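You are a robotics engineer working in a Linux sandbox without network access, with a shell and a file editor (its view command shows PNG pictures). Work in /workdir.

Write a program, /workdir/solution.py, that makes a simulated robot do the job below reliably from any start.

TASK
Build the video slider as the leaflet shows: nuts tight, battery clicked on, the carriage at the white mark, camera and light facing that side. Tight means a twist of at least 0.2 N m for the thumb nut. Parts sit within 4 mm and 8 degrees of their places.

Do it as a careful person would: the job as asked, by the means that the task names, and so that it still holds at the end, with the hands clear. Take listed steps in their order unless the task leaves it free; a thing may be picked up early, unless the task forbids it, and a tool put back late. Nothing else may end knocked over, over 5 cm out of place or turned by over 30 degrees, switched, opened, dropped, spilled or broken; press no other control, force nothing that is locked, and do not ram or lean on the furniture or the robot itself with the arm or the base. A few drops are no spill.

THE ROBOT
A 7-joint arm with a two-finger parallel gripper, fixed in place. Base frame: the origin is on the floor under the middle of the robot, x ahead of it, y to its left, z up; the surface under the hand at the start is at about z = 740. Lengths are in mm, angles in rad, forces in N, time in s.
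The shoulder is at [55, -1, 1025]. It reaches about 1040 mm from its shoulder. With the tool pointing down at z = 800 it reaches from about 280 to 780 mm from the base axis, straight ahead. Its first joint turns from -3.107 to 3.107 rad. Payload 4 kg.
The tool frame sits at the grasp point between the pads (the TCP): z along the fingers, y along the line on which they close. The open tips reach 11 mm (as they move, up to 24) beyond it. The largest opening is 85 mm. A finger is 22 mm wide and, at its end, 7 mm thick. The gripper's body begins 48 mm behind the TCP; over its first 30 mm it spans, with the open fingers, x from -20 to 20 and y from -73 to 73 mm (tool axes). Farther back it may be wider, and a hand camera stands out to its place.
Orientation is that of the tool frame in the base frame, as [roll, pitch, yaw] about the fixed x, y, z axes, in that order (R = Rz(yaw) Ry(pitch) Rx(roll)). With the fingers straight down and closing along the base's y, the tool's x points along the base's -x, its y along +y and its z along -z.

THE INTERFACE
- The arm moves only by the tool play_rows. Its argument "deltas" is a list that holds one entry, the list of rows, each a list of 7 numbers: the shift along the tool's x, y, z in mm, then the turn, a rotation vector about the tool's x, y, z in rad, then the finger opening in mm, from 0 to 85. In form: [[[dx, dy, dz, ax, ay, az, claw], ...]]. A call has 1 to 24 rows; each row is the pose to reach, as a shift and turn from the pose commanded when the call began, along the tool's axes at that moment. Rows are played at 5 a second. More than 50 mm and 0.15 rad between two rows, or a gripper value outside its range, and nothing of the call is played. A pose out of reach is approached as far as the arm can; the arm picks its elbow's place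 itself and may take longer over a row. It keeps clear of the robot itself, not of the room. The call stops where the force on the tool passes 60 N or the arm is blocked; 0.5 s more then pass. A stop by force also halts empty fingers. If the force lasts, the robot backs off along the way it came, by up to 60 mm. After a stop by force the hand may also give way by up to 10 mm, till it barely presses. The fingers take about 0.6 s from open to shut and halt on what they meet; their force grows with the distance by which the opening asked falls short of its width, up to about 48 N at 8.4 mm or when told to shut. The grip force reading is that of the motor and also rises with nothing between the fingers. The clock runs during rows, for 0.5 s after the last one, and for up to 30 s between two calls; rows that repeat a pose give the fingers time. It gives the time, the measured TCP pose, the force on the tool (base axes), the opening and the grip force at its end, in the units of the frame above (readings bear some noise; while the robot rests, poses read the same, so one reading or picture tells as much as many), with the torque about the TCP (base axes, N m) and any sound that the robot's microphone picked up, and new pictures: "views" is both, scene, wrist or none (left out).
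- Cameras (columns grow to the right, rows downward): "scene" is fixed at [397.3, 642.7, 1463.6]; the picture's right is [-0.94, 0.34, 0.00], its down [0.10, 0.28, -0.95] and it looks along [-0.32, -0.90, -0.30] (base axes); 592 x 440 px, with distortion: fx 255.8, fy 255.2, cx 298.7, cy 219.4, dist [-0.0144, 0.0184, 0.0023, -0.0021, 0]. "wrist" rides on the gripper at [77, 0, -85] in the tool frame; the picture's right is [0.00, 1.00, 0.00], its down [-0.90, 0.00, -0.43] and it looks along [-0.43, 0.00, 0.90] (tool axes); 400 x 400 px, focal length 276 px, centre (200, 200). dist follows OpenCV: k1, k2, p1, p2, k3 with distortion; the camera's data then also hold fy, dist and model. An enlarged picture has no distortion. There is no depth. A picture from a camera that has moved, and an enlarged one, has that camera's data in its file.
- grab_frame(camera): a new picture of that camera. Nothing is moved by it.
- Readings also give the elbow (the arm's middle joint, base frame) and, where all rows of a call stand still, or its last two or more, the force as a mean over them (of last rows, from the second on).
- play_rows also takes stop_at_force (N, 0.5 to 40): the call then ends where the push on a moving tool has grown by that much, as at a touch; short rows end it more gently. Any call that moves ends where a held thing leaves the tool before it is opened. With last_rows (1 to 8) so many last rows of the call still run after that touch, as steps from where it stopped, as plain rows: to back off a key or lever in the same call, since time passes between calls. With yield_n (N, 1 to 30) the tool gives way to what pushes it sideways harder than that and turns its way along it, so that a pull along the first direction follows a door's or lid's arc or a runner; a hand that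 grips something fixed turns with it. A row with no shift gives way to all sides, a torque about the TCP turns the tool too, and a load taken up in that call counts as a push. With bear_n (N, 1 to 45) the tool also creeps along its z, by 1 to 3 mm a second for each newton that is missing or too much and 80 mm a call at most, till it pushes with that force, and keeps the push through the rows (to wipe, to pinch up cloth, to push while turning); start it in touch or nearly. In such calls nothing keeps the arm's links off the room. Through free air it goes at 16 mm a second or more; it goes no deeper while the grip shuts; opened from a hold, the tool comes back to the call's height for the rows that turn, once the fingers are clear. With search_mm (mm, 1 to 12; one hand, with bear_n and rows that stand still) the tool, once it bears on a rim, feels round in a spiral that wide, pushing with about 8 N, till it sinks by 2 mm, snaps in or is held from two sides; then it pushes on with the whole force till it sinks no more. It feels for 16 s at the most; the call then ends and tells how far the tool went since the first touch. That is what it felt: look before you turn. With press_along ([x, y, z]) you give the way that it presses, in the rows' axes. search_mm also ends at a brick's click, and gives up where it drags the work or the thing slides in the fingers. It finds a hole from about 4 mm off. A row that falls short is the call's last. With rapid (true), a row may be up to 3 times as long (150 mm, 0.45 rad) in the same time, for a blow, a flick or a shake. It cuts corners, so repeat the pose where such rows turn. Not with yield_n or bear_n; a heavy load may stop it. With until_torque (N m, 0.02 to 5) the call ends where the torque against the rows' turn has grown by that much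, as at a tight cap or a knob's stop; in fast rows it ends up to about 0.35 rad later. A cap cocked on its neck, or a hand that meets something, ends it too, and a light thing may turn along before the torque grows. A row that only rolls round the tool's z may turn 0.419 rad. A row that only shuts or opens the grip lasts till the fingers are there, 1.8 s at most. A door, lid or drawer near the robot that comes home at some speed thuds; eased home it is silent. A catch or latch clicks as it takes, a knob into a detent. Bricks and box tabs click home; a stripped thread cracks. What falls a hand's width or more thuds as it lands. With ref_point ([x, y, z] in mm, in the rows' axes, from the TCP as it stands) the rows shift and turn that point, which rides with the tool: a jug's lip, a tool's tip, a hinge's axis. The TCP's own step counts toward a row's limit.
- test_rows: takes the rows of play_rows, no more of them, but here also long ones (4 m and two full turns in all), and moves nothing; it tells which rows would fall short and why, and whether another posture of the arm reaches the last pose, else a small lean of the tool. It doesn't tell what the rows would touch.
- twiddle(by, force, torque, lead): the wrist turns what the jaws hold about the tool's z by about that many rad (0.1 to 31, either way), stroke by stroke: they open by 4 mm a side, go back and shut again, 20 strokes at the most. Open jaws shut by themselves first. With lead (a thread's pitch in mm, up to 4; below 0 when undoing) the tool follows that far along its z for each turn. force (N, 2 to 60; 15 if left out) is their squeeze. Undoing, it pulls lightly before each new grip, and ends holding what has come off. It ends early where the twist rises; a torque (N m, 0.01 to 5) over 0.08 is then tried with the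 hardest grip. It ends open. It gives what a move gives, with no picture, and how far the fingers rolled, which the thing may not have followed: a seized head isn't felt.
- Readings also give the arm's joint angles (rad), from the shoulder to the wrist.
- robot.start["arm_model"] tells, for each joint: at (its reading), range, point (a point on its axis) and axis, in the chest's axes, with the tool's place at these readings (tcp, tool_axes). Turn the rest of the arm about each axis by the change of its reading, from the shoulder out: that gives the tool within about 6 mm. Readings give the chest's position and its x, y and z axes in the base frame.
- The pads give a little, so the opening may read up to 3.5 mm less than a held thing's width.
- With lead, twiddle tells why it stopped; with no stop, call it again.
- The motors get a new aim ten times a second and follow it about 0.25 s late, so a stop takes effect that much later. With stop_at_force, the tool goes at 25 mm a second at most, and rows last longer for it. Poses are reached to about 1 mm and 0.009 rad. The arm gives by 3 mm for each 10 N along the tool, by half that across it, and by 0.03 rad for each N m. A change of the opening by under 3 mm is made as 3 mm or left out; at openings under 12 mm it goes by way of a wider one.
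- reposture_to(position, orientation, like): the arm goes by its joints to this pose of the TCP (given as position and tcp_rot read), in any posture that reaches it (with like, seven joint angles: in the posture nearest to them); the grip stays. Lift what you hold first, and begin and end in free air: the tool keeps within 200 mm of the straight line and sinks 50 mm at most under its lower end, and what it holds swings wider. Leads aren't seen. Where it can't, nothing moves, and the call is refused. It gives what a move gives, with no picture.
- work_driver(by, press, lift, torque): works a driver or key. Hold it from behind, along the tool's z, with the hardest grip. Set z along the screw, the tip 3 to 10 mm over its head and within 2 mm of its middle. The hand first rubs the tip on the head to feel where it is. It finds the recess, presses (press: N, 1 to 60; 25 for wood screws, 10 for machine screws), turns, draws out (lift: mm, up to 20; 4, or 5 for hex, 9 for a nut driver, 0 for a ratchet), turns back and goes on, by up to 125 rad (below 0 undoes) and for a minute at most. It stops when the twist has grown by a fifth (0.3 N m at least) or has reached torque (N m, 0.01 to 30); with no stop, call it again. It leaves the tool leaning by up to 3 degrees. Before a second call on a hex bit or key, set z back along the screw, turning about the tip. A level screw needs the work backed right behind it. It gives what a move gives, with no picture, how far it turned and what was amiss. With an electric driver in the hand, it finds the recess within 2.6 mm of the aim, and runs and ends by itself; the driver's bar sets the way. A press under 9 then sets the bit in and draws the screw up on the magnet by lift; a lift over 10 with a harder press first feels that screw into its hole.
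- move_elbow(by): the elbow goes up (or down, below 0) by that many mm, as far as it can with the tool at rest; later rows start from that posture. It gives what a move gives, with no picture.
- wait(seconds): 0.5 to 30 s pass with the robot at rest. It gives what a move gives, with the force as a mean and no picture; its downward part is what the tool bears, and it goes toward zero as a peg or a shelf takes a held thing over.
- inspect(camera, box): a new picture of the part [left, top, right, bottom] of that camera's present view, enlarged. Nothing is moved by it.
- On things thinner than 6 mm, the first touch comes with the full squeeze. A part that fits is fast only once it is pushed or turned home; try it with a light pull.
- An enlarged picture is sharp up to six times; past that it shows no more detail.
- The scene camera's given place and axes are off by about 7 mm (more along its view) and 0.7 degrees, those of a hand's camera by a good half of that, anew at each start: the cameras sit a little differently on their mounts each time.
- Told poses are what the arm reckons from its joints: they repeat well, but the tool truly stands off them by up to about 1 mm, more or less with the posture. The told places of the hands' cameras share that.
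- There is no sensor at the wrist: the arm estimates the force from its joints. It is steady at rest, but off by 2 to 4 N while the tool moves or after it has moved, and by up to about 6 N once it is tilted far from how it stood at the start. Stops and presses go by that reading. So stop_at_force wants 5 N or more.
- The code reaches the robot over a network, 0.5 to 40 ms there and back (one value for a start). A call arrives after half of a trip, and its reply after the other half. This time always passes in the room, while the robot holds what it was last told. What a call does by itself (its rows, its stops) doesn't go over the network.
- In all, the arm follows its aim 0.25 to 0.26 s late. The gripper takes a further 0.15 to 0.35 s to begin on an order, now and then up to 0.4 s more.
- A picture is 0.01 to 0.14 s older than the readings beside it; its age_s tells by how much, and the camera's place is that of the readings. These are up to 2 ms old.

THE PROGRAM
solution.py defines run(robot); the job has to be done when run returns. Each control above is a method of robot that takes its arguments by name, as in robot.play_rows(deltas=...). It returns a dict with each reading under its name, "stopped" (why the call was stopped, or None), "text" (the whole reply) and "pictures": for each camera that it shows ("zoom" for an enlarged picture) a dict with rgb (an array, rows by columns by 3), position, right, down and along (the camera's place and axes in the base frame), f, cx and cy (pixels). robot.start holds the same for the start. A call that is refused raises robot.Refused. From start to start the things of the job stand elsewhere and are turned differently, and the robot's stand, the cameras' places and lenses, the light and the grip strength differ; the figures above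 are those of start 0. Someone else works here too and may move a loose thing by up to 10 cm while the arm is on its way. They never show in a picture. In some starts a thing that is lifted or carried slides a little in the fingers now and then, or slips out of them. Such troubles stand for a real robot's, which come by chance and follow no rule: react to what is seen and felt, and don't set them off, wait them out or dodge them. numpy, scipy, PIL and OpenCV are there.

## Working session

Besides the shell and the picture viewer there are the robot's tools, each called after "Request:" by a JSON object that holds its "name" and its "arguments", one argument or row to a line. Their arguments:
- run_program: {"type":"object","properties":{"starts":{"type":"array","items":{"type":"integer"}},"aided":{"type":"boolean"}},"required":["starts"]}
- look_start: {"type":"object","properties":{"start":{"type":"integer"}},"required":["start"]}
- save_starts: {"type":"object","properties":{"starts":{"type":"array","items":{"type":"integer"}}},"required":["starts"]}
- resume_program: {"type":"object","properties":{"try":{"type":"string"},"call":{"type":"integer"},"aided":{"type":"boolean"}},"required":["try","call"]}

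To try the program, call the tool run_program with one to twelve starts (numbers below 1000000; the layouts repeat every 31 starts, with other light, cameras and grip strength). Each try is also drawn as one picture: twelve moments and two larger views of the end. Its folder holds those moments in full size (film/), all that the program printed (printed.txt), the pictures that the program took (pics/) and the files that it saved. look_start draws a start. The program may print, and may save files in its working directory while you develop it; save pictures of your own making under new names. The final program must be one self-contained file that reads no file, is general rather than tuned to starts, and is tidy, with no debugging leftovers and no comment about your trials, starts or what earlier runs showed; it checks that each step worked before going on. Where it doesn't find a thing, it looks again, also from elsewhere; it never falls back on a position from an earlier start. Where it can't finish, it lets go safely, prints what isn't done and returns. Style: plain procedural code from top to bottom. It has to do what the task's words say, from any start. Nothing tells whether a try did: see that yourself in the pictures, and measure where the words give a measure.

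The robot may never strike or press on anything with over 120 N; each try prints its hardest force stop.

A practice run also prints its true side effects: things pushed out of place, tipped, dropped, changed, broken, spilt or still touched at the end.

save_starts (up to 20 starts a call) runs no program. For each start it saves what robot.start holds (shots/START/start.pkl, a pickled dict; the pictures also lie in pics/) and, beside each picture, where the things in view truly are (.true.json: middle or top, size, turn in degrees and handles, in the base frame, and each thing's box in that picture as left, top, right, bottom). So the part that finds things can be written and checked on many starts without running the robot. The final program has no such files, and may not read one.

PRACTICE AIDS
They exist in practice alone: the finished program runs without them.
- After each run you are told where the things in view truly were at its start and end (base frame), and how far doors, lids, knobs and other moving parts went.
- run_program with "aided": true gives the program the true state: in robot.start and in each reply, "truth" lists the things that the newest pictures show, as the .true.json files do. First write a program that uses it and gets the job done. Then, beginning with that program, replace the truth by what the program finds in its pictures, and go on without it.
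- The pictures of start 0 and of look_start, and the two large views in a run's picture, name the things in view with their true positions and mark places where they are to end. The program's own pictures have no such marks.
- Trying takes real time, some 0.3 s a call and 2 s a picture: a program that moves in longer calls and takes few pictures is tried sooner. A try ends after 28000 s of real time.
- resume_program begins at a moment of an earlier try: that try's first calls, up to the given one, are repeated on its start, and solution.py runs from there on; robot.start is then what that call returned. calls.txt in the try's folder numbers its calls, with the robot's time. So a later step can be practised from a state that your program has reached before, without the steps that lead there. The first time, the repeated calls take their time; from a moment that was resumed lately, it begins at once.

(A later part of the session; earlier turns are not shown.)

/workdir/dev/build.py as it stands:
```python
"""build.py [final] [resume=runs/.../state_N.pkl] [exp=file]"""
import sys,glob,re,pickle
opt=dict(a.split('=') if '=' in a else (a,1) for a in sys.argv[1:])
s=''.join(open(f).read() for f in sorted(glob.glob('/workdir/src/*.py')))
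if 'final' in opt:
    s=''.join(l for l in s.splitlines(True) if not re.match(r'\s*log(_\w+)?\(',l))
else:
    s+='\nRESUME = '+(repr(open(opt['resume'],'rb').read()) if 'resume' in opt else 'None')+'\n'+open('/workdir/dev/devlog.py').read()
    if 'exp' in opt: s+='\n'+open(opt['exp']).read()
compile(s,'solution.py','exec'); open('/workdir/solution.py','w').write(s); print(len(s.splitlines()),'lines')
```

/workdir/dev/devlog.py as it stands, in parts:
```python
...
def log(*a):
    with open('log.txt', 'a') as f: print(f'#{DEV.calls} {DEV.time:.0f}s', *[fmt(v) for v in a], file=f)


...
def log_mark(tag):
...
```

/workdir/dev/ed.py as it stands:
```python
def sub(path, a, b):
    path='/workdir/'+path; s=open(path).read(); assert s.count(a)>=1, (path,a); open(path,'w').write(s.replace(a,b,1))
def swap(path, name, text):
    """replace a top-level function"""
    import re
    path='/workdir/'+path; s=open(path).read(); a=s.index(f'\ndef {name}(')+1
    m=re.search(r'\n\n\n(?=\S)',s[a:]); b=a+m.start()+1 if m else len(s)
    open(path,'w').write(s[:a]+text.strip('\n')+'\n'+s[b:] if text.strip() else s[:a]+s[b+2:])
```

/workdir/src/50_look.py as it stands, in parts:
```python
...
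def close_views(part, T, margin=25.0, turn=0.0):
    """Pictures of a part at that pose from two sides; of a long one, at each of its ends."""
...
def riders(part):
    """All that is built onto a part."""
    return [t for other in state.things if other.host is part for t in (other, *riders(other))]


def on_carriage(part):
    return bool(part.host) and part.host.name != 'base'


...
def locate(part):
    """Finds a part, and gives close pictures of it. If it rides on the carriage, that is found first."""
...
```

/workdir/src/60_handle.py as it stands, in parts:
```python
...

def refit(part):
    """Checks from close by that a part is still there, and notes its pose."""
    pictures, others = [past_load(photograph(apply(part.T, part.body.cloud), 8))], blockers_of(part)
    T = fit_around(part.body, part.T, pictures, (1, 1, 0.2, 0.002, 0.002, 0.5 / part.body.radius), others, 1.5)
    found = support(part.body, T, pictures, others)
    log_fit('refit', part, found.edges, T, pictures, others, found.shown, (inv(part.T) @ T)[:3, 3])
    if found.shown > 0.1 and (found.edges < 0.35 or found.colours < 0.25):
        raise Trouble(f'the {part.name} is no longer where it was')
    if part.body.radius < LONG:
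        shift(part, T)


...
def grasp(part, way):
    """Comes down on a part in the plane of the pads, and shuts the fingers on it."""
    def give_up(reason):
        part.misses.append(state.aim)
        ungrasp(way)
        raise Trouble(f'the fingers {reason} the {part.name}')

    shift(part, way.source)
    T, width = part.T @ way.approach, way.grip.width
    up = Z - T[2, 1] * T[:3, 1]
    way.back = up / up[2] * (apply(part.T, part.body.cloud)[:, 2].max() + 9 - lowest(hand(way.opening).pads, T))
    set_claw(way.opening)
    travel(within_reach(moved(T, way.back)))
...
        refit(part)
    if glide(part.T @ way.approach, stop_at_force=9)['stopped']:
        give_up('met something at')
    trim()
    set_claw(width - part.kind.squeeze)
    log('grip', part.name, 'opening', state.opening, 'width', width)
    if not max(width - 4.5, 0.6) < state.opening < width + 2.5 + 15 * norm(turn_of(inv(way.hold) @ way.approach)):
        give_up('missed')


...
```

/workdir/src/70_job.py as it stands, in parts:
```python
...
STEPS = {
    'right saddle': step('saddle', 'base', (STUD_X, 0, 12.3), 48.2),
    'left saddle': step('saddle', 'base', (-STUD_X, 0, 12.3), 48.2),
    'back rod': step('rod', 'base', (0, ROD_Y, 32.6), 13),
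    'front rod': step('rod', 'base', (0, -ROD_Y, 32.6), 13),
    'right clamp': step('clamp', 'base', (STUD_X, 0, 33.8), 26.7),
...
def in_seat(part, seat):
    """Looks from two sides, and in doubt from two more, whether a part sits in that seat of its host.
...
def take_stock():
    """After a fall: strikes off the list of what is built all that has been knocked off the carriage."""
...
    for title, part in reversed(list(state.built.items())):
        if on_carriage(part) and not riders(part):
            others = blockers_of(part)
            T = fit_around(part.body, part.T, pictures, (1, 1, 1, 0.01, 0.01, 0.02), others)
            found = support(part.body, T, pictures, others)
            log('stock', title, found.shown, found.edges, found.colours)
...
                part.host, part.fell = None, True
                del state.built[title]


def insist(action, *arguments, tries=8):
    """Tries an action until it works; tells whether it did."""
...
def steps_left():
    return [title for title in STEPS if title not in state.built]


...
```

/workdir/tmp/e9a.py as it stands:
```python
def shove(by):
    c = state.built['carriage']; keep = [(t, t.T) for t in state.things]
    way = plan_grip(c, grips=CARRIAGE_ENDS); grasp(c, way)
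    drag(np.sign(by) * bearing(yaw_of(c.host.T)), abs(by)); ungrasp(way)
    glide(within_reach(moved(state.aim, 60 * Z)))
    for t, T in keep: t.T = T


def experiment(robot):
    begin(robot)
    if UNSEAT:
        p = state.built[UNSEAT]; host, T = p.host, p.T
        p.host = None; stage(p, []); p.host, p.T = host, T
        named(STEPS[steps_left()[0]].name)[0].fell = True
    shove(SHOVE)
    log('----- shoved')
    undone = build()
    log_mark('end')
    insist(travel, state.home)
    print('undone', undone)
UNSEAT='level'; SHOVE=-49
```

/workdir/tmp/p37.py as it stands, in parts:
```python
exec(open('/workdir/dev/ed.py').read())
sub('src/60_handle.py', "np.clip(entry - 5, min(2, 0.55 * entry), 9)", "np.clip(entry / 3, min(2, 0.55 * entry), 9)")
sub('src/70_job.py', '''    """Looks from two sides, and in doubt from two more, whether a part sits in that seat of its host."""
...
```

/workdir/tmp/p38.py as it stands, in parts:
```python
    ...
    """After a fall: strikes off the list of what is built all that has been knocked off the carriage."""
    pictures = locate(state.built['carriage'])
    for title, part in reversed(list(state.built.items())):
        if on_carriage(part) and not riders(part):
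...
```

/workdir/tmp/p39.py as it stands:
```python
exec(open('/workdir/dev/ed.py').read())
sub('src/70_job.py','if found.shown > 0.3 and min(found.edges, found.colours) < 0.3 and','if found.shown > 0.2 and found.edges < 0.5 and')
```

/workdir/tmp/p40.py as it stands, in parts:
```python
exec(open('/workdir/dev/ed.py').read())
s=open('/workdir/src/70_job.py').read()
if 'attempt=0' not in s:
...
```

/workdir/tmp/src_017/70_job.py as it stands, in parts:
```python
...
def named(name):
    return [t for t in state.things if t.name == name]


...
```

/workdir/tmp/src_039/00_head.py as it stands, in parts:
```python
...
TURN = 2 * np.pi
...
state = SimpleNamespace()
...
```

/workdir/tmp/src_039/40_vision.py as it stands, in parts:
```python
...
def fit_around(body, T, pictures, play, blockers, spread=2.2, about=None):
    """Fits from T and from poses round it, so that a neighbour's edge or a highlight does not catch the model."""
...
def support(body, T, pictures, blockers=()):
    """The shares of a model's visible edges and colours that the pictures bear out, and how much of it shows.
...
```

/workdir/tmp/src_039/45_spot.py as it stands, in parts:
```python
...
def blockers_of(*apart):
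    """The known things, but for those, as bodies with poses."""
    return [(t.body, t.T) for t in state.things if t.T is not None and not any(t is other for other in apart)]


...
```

View /workdir/tmp/a.png

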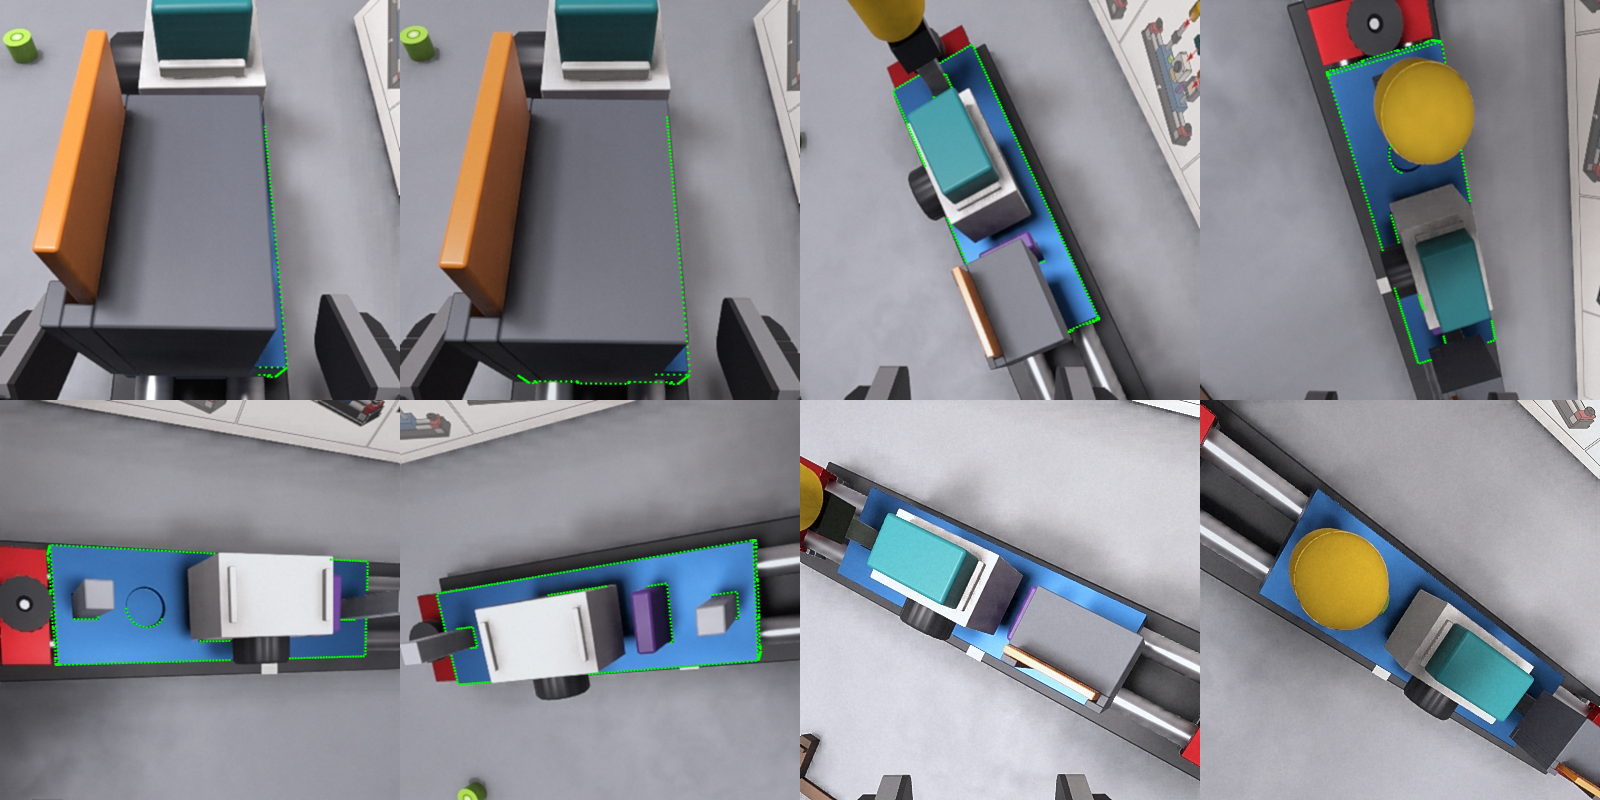

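```bash
cd /workdir && cat > tmp/p41.py <<'EOF'
exec(open('/workdir/dev/ed.py').read())
J='src/70_job.py'
sub('src/60_handle.py','''    refit(part)
    if glide''','''    if not part.host:
        refit(part)
    if glide''')
sub(J,'''    pictures = locate(state.built['carriage'])
''','''    carriage = state.built['carriage']
    pictures = locate(carriage) + close_views(carriage, carriage.T, turn=TURN / 4)
''')
sub(J,'if found.shown > 0.2 and found.edges < 0.5 and','if found.shown > 0.6 and min(found.edges, found.colours) < 0.3 and')
EOF
python3 tmp/p41.py; python3 dev/build.py resume=runs/038_start27/state_684.pkl exp=tmp/e9a.py
```

```text
2433 lines
```

Request:
{"name": "resume_program", "arguments": {
  "try": "038_start27",
  "call": 684
}}

```text
start 27: the program ran to its end; ended at 4515 s after 1459 calls; force stops 0; side effects: none; picture: runs/042_start27/film.png
truly, at the start (base frame, mm): slider base middle [544.0, -368.0, 770.0], turned -135.0 degrees; rod saddle middle [694.0, -106.0, 750.0], turned 62.0 degrees; slider rod middle [381.0, -192.0, 759.0], turned -131.0 degrees; rod clamp middle [891.0, -297.0, 748.0], turned 84.0 degrees; rod saddle middle [589.0, -93.0, 750.0], turned 148.0 degrees; slider rod middle [530.0, -480.0, 747.0], turned 47.0 degrees; rod clamp middle [637.0, 4.0, 748.0], turned 56.0 degrees; carriage middle [480.0, -286.0, 753.0], turned -132.0 degrees; bubble level middle [711.0, -321.0, 748.0], turned 31.0 degrees; camera riser middle [652.0, -157.0, 756.0], turned 115.0 degrees; mini camera middle [365.0, -395.0, 764.0], turned 111.0 degrees; accessory post middle [257.0, -401.0, 780.0], turned -124.0 degrees; accessory post middle [221.0, -455.0, 780.0], turned -124.0 degrees; memory drive middle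 [350.0, -553.0, 766.0], turned -84.0 degrees; microphone middle [159.0, -570.0, 770.0], turned -24.0 degrees; windscreen middle [104.0, -471.0, 761.0], turned 179.0 degrees
truly, at the end (base frame, mm): slider base middle [544.0, -367.0, 770.0], turned -135.0 degrees; rod saddle middle [432.0, -480.0, 762.0], turned -135.0 degrees; slider rod middle [557.0, -381.0, 772.0], turned -135.0 degrees; rod clamp middle [657.0, -255.0, 780.0], turned 44.0 degrees; rod saddle middle [657.0, -254.0, 762.0], turned 45.0 degrees; slider rod middle [532.0, -355.0, 772.0], turned 45.0 degrees; rod clamp middle [432.0, -480.0, 780.0], turned -137.0 degrees; carriage middle [579.0, -333.0, 787.0], turned -135.0 degrees; bubble level middle [610.0, -151.0, 748.0], turned -13.0 degrees; camera riser middle [579.0, -333.0, 808.0], turned -134.0 degrees; mini camera middle [574.0, -328.0, 840.0], turned -134.0 degrees; accessory post middle [636.0, -276.0, 819.0], turned 135.0 degrees; accessory post middle [523.0, -390.0, 819.0], turned 45.0 degrees; memory drive middle [547.0, -366.0, 810.0], turned -135.0 degrees; microphone middle [159.0, -570.0, 770.0], turned -24.0 degrees; windscreen middle [104.0, -471.0, 761.0], turned 179.0 degrees
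Trouble: the level cannot be gripped.
Trouble: the level cannot be gripped.
Trouble: a move was stopped (stopped in row 5: the held thing left the tool; the commanded pose is now the measured one).
Trouble: a move was stopped (stopped in row 13: the held thing left the tool; the commanded pose is now the measured one).
Trouble: a move was stopped (stopped in row 23: the held thing left the tool; the commanded pose is now the measured one).
Trouble: the level cannot be gripped.
Trouble: the level cannot be gripped.
Trouble: the level cannot be gripped.
undone ['level', 'light', 'microphone', 'battery', 'filter', 'windscreen']
```

```bash
cd /workdir && grep -v "above\|landed\|pushed\|press\|hold firm\|forced\|spot \|refit\|grip " $(ls -d runs/* | tail -1)/log.txt | cut -c1-150 | sed -n '20,200p'; python3 dev/build.py final
```

```text
#751 1965s follow [34.23 34.24 -0.04] 1.99 -0.03
#751 1965s fit9 examine carriage q 0.84 [579.5 -332.8 773.2] 2 
#755 1976s fit10 examine riser q 0.88 [579.8 -332.5 790.3] 2 
#757 1979s fit12 host riser q 0.91 [578.7 -331.3 790.3] 0.15 [-1.1 1.2 0.01] 
#772 2001s fit14 seated camera q 0.90 [579.8 -332 815.4] [-0.65 -0.4 0.77] [4 2 20] 
#776 2008s follow [-0.03 -0.03 0] 1.94 0.05
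#776 2008s fit15 examine carriage q 0.74 [579.4 -332.7 773.9] 2 
#780 2016s stock camera 4.00 0.84 0.89
#780 2016s stock right post 2.43 0.87 0.98
#780 2016s stock left post 2.66 0.84 0.93
#780 2016s stock drive 2.00 0.85 0.87
#780 2016s stock level 2.24 0.29 0.00
#784 2029s fit16 seated level q 0.00 [612.7 -298.9 794.9] [0.45 0.23 -0.38] [1 1 0] 
#789 2041s fit17 seated level q 0.00 [613.1 -299 795.7] [0.22 0.16 0.47] [-2 -2 0] 
#789 2041s ===== level real 237 cpu 33
#793 2051s sides 0.00 0.00 [0.1 -0.1 -1] | 0.00 0.00 [1 -0 -0] | 0.00 0.00 [-0 -0.1 1] | 0.00 0.00 [0.1 0 1] |
#793 2051s fit18 examine level q -0.06 [613 -300.3 795.8] 2 
#805 2062s spotted level ((0.95 [586 -130 740] [0 0 1]) (0.95 [586 -130 756] [-0 -0 -1]) (0.52 [587 -141 750] [1 0 0.1]))
#810 2073s sides 10.90 1.00 [0 0 1] | 10.90 1.00 [0 0 1] | 9.20 1.00 [0 -0 -1] | 2.80 0.44 [1 0 -0.2] |
#810 2073s fit19 examine level q 1.00 [585.2 -130.5 740] 2 
#810 2073s plan level none
#822 2091s plan level skew [0 0 0] width 20 open 35 tcp [-0 0 30.83] tilt 0.00 0.00 roll 0.56 -0.00 stretch 544 495
#842 2128s sides 10.80 0.99 [0 -0 1] | 10.50 0.98 [-0 -0 1] | 8.70 0.97 [-0 0 -1] | 1.10 0.26 [1 0 -0.1] |
#842 2128s fit23 examine level q 0.99 [364.6 -386.8 740.1] 2 
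#842 2128s plan level none
#854 2148s plan level skew [0 0 0] width 20 open 35 tcp [-0 0 30.83] tilt 0.00 0.00 roll -0.72 -0.52 stretch 496 548
#872 2182s sides 10.90 1.00 [-0 -0 1] | 10.90 1.00 [0 0 1] | 9.20 1.00 [0 -0 -1] | 2.70 0.43 [1 -0 -0.1] |
#872 2182s fit27 examine level q 1.00 [580.6 -162.5 740] 2 
#872 2182s plan level none
#884 2200s plan level skew [0 0 0] width 20 open 35 tcp [-0 0 30.83] tilt 0.00 0.00 roll 0.52 0.00 stretch 548 495
#903 2235s sides 10.60 0.98 [-0 0 1] | 10.60 0.98 [0 -0 1] | 9.00 0.98 [-0 0 -1] | 1.80 0.33 [1 -0 -0.1] |
#903 2235s fit31 examine level q 0.98 [365.2 -386.9 740] 2 
#903 2235s plan level none
#915 2254s plan level skew [0 0 0] width 20 open 35 tcp [-0 0 30.83] tilt 0.00 0.00 roll -0.60 -0.52 stretch 496 548
#924 2273s fit34 hold SLID level 0.80 [-0.1 0 2.7] [-0 -3 -0] true 
#933 2289s sides 10.90 1.00 [-0 -0 1] | 10.80 1.00 [0 0 1] | 9.10 1.00 [0 -0 -1] | 2.50 0.40 [1 -0 -0] |
#933 2289s fit35 examine level q 1.00 [580.8 -162.7 739.9] 2 
#933 2289s plan level none
#945 2308s plan level skew [0 0 0] width 20 open 35 tcp [-0 0 30.83] tilt 0.00 0.00 roll 0.52 -0.52 stretch 548 501
#964 2343s sides 10.60 0.98 [0 -0 1] | 10.50 0.98 [-0 -0 1] | 8.80 0.97 [0 0 -1] | 2.60 0.41 [1 -0 -0.1] |
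#964 2343s fit39 examine level q 0.98 [425 -339.5 739.8] 2 
#964 2343s plan level none
#976 2364s plan level skew [0 0 0] width 20 open 35 tcp [-0 0 30.83] tilt 0.00 0.00 roll -0.64 0.00 stretch 502 499
#985 2382s fit42 hold SLID level 0.84 [-0 -0 3.7] [-0 -2 -0] true 
#989 2388s TROUBLE the level cannot be gripped
#994 2397s sides 9.70 0.93 [0 -0 1] | 9.70 0.93 [0 0 1] | 8.90 0.98 [0 -0 -1] | 2.80 0.44 [1 0 -0.2] |
#994 2397s fit43 examine level q 0.93 [361.2 -395.1 740.1] 2 
#994 2397s plan level none
#1006 2416s plan level skew [0 0 0] width 20 open 35 tcp [-0 0 30.83] tilt 0.00 0.00 roll 1.76 -0.00 stretch 500 564
#1025 2451s sides 10.60 0.98 [0 -0 1] | 10.50 0.98 [-0 0 1] | 8.80 0.97 [-0 -0 -1] | 2.40 0.39 [1 -0 0] |
#1025 2451s fit47 examine level q 0.98 [609.1 -119 740.1] 2 
#1025 2451s plan level none
#1037 2469s plan level skew [0 0 0] width 20 open 35 tcp [-0 0 30.83] tilt 0.00 0.00 roll 1.87 0.00 stretch 565 495
#1056 2506s sides 9.50 0.92 [0 0 1] | 9.50 0.92 [-0 -0 1] | 8.70 0.97 [0 -0 -1] | 2.50 0.41 [1 0 -0.1] |
#1056 2506s fit51 examine level q 0.92 [364.6 -386.8 740] 2 
#1056 2506s plan level none
#1068 2526s plan level skew [0 0 0] width 20 open 35 tcp [-0 0 30.83] tilt 0.00 0.00 roll 1.39 -0.00 stretch 496 564
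#1087 2560s sides 10.60 0.98 [0 0 1] | 10.60 0.98 [0 -0 1] | 8.80 0.97 [-0 -0 -1] | 2.40 0.39 [1 0 0] |
#1087 2560s fit55 examine level q 0.98 [609.2 -119.3 739.9] 2 
#1087 2560s plan level none
#1099 2578s plan level skew [0 0 0] width 20 open 35 tcp [-0 0 30.83] tilt 0.00 0.00 roll 1.75 -0.00 stretch 565 541
#1118 2614s sides 10.40 0.97 [0 0 1] | 10.40 0.97 [-0 -0 1] | 8.70 0.97 [0 -0 -1] | 2.00 0.35 [1 -0 -0.1] |
#1118 2614s fit59 examine level q 0.97 [565 -186.8 739.9] 2 
#1118 2614s plan level none
#1130 2634s plan level skew [0 0 0] width 20 open 35 tcp [-0 0 30.83] tilt 0.00 0.00 roll -1.85 -0.00 stretch 541 492
#1151 2678s sides 8.80 0.97 [0 -0 -1] | 8.70 0.86 [-0 0 1] | 8.70 0.86 [0 0 1] | 2.90 0.45 [1 0 -0.1] |
#1151 2678s fit63 examine level q 0.86 [364.5 -382.6 740.1] 2 
#1151 2678s plan level none
#1163 2696s plan level skew [0 0 0] width 20 open 35 tcp [-0 0 30.83] tilt 0.00 0.00 roll 2.06 0.00 stretch 492 568
#1177 2724s TROUBLE the level cannot be gripped
#1182 2733s sides 10.80 0.99 [0 -0 1] | 10.80 0.99 [0 0 1] | 9.10 0.99 [0 -0 -1] | 1.00 0.24 [1 -0 -0] |
#1182 2733s fit67 examine level q 0.99 [605 -150.9 740] 2 
#1182 2733s plan level none
#1194 2751s plan level skew [0 0 0] width 20 open 35 tcp [-0 0 30.83] tilt 0.00 0.00 roll 1.68 0.52 stretch 568 527
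#1215 2797s sides 10.70 0.99 [0 0 1] | 10.70 0.99 [-0 -0 1] | 9.00 0.99 [0 -0 -1] | 1.90 0.34 [1 0 -0.1] |
#1215 2797s fit71 examine level q 0.99 [537.3 -218.8 739.8] 2 
#1215 2797s plan level none
#1227 2817s plan level skew [0 0 0] width 20 open 35 tcp [-0 0 30.83] tilt 0.00 0.00 roll 0.80 0.00 stretch 528 568
#1246 2853s sides 10.80 0.99 [-0 -0 1] | 10.70 0.99 [0 0 1] | 9.00 0.99 [0 -0 -1] | 2.20 0.38 [1 -0 -0.1] |
#1246 2853s fit75 examine level q 0.99 [605.4 -151.2 740.1] 2 
#1246 2853s plan level none
#1258 2871s plan level skew [0 0 0] width 20 open 35 tcp [-0 0 30.83] tilt 0.00 0.00 roll 1.08 0.00 stretch 569 495
#1278 2907s sides 10.70 0.99 [0 0 1] | 10.70 0.99 [0 -0 1] | 9.10 0.99 [-0 -0 -1] | 2.70 0.43 [1 -0 -0.2] |
#1278 2907s fit79 examine level q 0.99 [364.5 -386.7 739.9] 2 
#1278 2907s plan level none
#1290 2926s plan level skew [0 0 0] width 20 open 35 tcp [-0 0 30.83] tilt 0.00 0.00 roll 1.43 -0.00 stretch 496 564
#1299 2946s STOP stopped in row 5: the held thing left the tool; th (365.10 -386.20 867.00)
#1299 2946s TROUBLE a move was stopped (stopped in row 5: the held thing left the tool; the commanded pose is now the measured one)
#1304 2955s follow [-0.01 -0.01 0] 1.80 -0.22
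#1304 2955s fit82 examine carriage q 0.79 [579.6 -332.9 773.8] 2 
#1309 2966s sides 0.00 0.00 [-0 0 1] | 0.00 0.00 [0.1 -0 -1] | 0.00 0.00 [1 -0 0] | 0.00 0.00 [-0 -0 1] |
#1309 2966s fit83 examine level q 0.00 [365.9 -385.9 739.7] 2 
#1322 2982s spotted level ((0.92 [357 -433 755] [-0 0 -1]) (0.66 [357 -433 740] [0 -0 1]) (0.32 [365 -432 749] [1 -0 -0.1]) (0.23 [365 -435 749] [1 -0
#1328 3000s sides 8.80 0.97 [0 0 -1] | 8.80 0.97 [0 0 -1] | 6.40 0.70 [0 -0 1] | 1.70 0.32 [1 0 0] |
#1328 3000s fit84 examine level q 0.91 [357.2 -432.8 754.5] 2 
#1328 3000s plan level none
#1340 3017s plan level none
#1340 3017s plan level none
#1340 3017s plan level none
#1340 3017s plan level none
#1340 3017s plan level none
#1340 3017s plan level skew [0 0 0] width 20 open 35 tcp [14.51 0 -12.91] tilt 0.65 0.92 roll 0.75 -2.56 stretch 480 574
#1362 3085s sides 8.00 0.89 [1 -0 -0] | 8.00 0.89 [1 -0 -0] | 2.00 0.36 [0.1 -0.1 -1] | 1.60 0.28 [0 -0 1] |
#1362 3085s fit88 examine level q 0.83 [482.4 -276.6 749.9] 2 
#1362 3085s plan level none
#1374 3098s plan level none
#1374 3098s plan level none
#1374 3098s plan level skew [0 0 0] width 20 open 35 tcp [19.83 0 11] tilt 0.00 0.00 roll -1.57 1.57 stretch 508 540
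#1394 3142s sides 9.30 0.98 [1 0 -0] | 7.80 0.87 [1 0 0] | 2.40 0.41 [-0.1 0.1 -1] | 1.40 0.26 [0 -0 1] |
#1394 3142s fit92 examine level q 0.92 [583.3 -139.1 749.9] 2 
#1394 3142s plan level none
#1406 3154s plan level skew [0 0 0] width 20 open 35 tcp [-18.51 0 25.2] tilt 0.65 0.92 roll 0.80 -2.50 stretch 579 596
#1428 3208s sides 10.80 1.00 [0 -0 1] | 10.70 0.99 [0 0 1] | 9.00 0.99 [0 0 -1] | 2.60 0.42 [1 0 0] |
#1428 3208s fit96 examine level q 1.00 [544.6 -214.3 739.9] 2 
#1428 3208s plan level none
#1440 3229s plan level skew [0 0 0] width 20 open 35 tcp [-0 0 30.83] tilt 0.00 0.00 roll 2.10 0.00 stretch 533 555
#1460 3272s sides 10.90 1.00 [0 0 1] | 10.80 0.99 [0 0 1] | 9.20 1.00 [0 -0 -1] | 3.00 0.47 [1 0 -0.2] |
#1460 3272s fit100 examine level q 1.00 [597.1 -131.2 740.1] 2 
#1460 3272s plan level none
#1472 3290s plan level skew [0 0 0] width 20 open 35 tcp [-0 0 30.83] tilt 0.00 0.00 roll 1.05 0.00 stretch 556 495
#1481 3309s SOUND {'heard': 'thud'}
#1481 3309s STOP stopped in row 13: the held thing left the tool; t (509.40 -227.30 865.70)
#1481 3309s TROUBLE a move was stopped (stopped in row 13: the held thing left the tool; the commanded pose is now the measured one)
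#1486 3317s follow [-0.02 -0.02 0] 1.43 -0.46
#1486 3317s fit103 examine carriage q 0.85 [579.6 -333.3 773.7] 2 
#1490 3326s sides 0.00 0.00 [-0 0 1] | 0.00 0.00 [-0 0 -1] | 0.00 0.00 [1 0 -0.1] | 0.00 0.00 [-0 -0 1] |
#1490 3326s fit104 examine level q 0.00 [509.1 -227.1 739.6] 2 
#1502 3341s spotted level ((0.96 [558 -217 754] [0 0 -1]) (0.68 [558 -217 740] [0 -0 1]) (0.38 [555 -209 749] [1 -0 -0.1]))
#1506 3351s sides 9.00 0.99 [0 -0 -1] | 8.90 0.98 [0 0 -1] | 6.60 0.71 [0 -0 1] | 1.60 0.30 [1 0 0.1] |
#1506 3351s fit105 examine level q 0.93 [557.7 -217.3 754.9] 2 
#1506 3351s plan level none
#1518 3366s plan level none
#1518 3366s plan level none
#1518 3366s plan level none
#1518 3366s plan level none
#1518 3366s plan level none
#1518 3366s plan level skew [0 0 0] width 20 open 35 tcp [18.91 0 -8.51] tilt 0.92 0.65 roll -2.46 0.69 stretch 609 533
#1540 3427s sides 8.00 0.89 [1 -0 -0] | 8.00 0.89 [1 -0 -0] | 2.10 0.37 [0 -0.2 -1] | 1.50 0.27 [-0 0 1] |
#1540 3427s fit109 examine level q 0.83 [371.4 -380.9 749.7] 2 
#1540 3427s plan level none
#1552 3440s plan level skew [0 0 0] width 20 open 35 tcp [16.5 0 27.5] tilt 0.79 0.79 roll 2.53 0.65 stretch 545 687
#1561 3463s STOP stopped in row 23: the held thing left the tool; t (487.30 -239.70 863.30)
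#1561 3463s TROUBLE a move was stopped (stopped in row 23: the held thing left the tool; the commanded pose is now the measured one)
#1566 3471s follow [-0.6 -0.6 0] 1.54 0.04
#1566 3471s fit112 examine carriage q 0.86 [579.5 -332.9 774] 2 
#1571 3484s sides 0.00 0.00 [-0 0 -1] | 0.00 0.00 [1 -0 0] | 0.00 0.00 [0 -0 1] | 0.00 0.00 [0.6 -0.1 0.8] |
#1571 3484s fit113 examine level q -0.06 [492.6 -237.7 746.5] 2 
#1583 3496s spotted level ((0.92 [539 -202 756] [0 -0 -1]) (0.83 [539 -202 740] [0 0 1]) (0.33 [533 -198 749] [1 0 -0.1]))
#1587 3506s sides 10.70 0.99 [0 0 1] | 9.00 0.98 [0 -0 -1] | 8.90 0.98 [0 -0 -1] | 2.50 0.41 [1 0 -0.1] |
#1587 3506s fit114 examine level q 0.99 [538.6 -201.6 739.8] 2 
#1587 3506s plan level none
#1599 3524s plan level skew [0 0 0] width 20 open 35 tcp [-0 0 30.83] tilt 0.00 0.00 roll 0.92 -0.00 stretch 522 501
#1619 3565s sides 10.90 1.00 [0 -0 1] | 10.80 0.99 [-0 -0 1] | 9.10 1.00 [0 0 -1] | 2.60 0.42 [1 0 -0.1] |
#1619 3565s fit118 examine level q 1.00 [389.9 -375.7 739.8] 2 
#1619 3565s plan level none
#1631 3584s plan level skew [0 0 0] width 20 open 35 tcp [-0 0 30.83] tilt 0.00 0.00 roll 0.19 0.00 stretch 503 543
#1650 3622s sides 10.70 0.99 [-0 0 1] | 10.70 0.99 [0 -0 1] | 9.10 0.99 [-0 -0 -1] | 2.30 0.38 [1 0 0] |
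#1650 3622s fit122 examine level q 0.99 [585.4 -131 739.8] 2 
#1650 3622s plan level none
#1662 3641s plan level skew [0 0 0] width 20 open 35 tcp [-0 0 30.83] tilt 0.00 0.00 roll 1.70 -0.00 stretch 544 490
#1682 3686s sides 10.70 0.99 [0 -0 1] | 10.70 0.99 [0 0 1] | 9.00 0.99 [-0 -0 -1] | 1.90 0.34 [1 -0 0] |
#1682 3686s fit126 examine level q 0.99 [361.3 -383.5 740.1] 2 
#1682 3686s plan level none
#1694 3704s plan level skew [0 0 0] width 20 open 35 tcp [-0 0 30.83] tilt 0.00 0.00 roll 1.57 0.00 stretch 491 568
#1714 3748s sides 10.80 1.00 [0 0 1] | 10.70 0.99 [0 -0 1] | 9.10 1.00 [0 -0 -1] | 2.30 0.38 [1 0 0] |
#1714 3748s fit130 examine level q 1.00 [604.5 -150.8 739.8] 2 
#1714 3748s plan level none
#1726 3766s plan level skew [0 0 0] width 20 open 35 tcp [-0 0 30.83] tilt 0.00 0.00 roll 1.58 -0.00 stretch 568 501
#1746 3809s sides 10.70 0.99 [0 0 1] | 10.70 0.99 [-0 -0 1] | 9.10 0.99 [0 -0 -1] | 2.40 0.40 [1 -0 0] |
#1746 3809s fit134 examine level q 0.99 [388.9 -375 739.8] 2 
#1746 3809s plan level none
#1758 3829s plan level skew [0 0 0] width 20 open 35 tcp [-0 0 30.83] tilt 0.00 0.00 roll -2.03 -0.00 stretch 502 564
#1772 3857s TROUBLE the level cannot be gripped
#1776 3865s sides 10.60 0.98 [-0 0 1] | 10.50 0.98 [0 -0 1] | 8.80 0.97 [0 0 -1] | 2.60 0.42 [1 -0 -0] |
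#1776 3865s fit138 examine level q 0.98 [609.7 -118.8 740.1] 2 
#1776 3865s plan level none
#1788 3881s plan level skew [0 0 0] width 20 open 35 tcp [-0 0 30.83] tilt 0.00 0.00 roll -1.15 0.52 stretch 565 542
#1808 3924s sides 10.70 0.99 [-0 0 1] | 10.70 0.99 [0 -0 1] | 8.90 0.98 [0 -0 -1] | 2.60 0.42 [1 0 -0.2] |
#1808 3924s fit142 examine level q 0.99 [564.8 -191.1 740.1] 2 
#1808 3924s plan level none
#1820 3943s plan level skew [0 0 0] width 20 open 35 tcp [-0 0 30.83] tilt 0.00 0.00 roll 0.08 0.00 stretch 543 495
2224 lines
```

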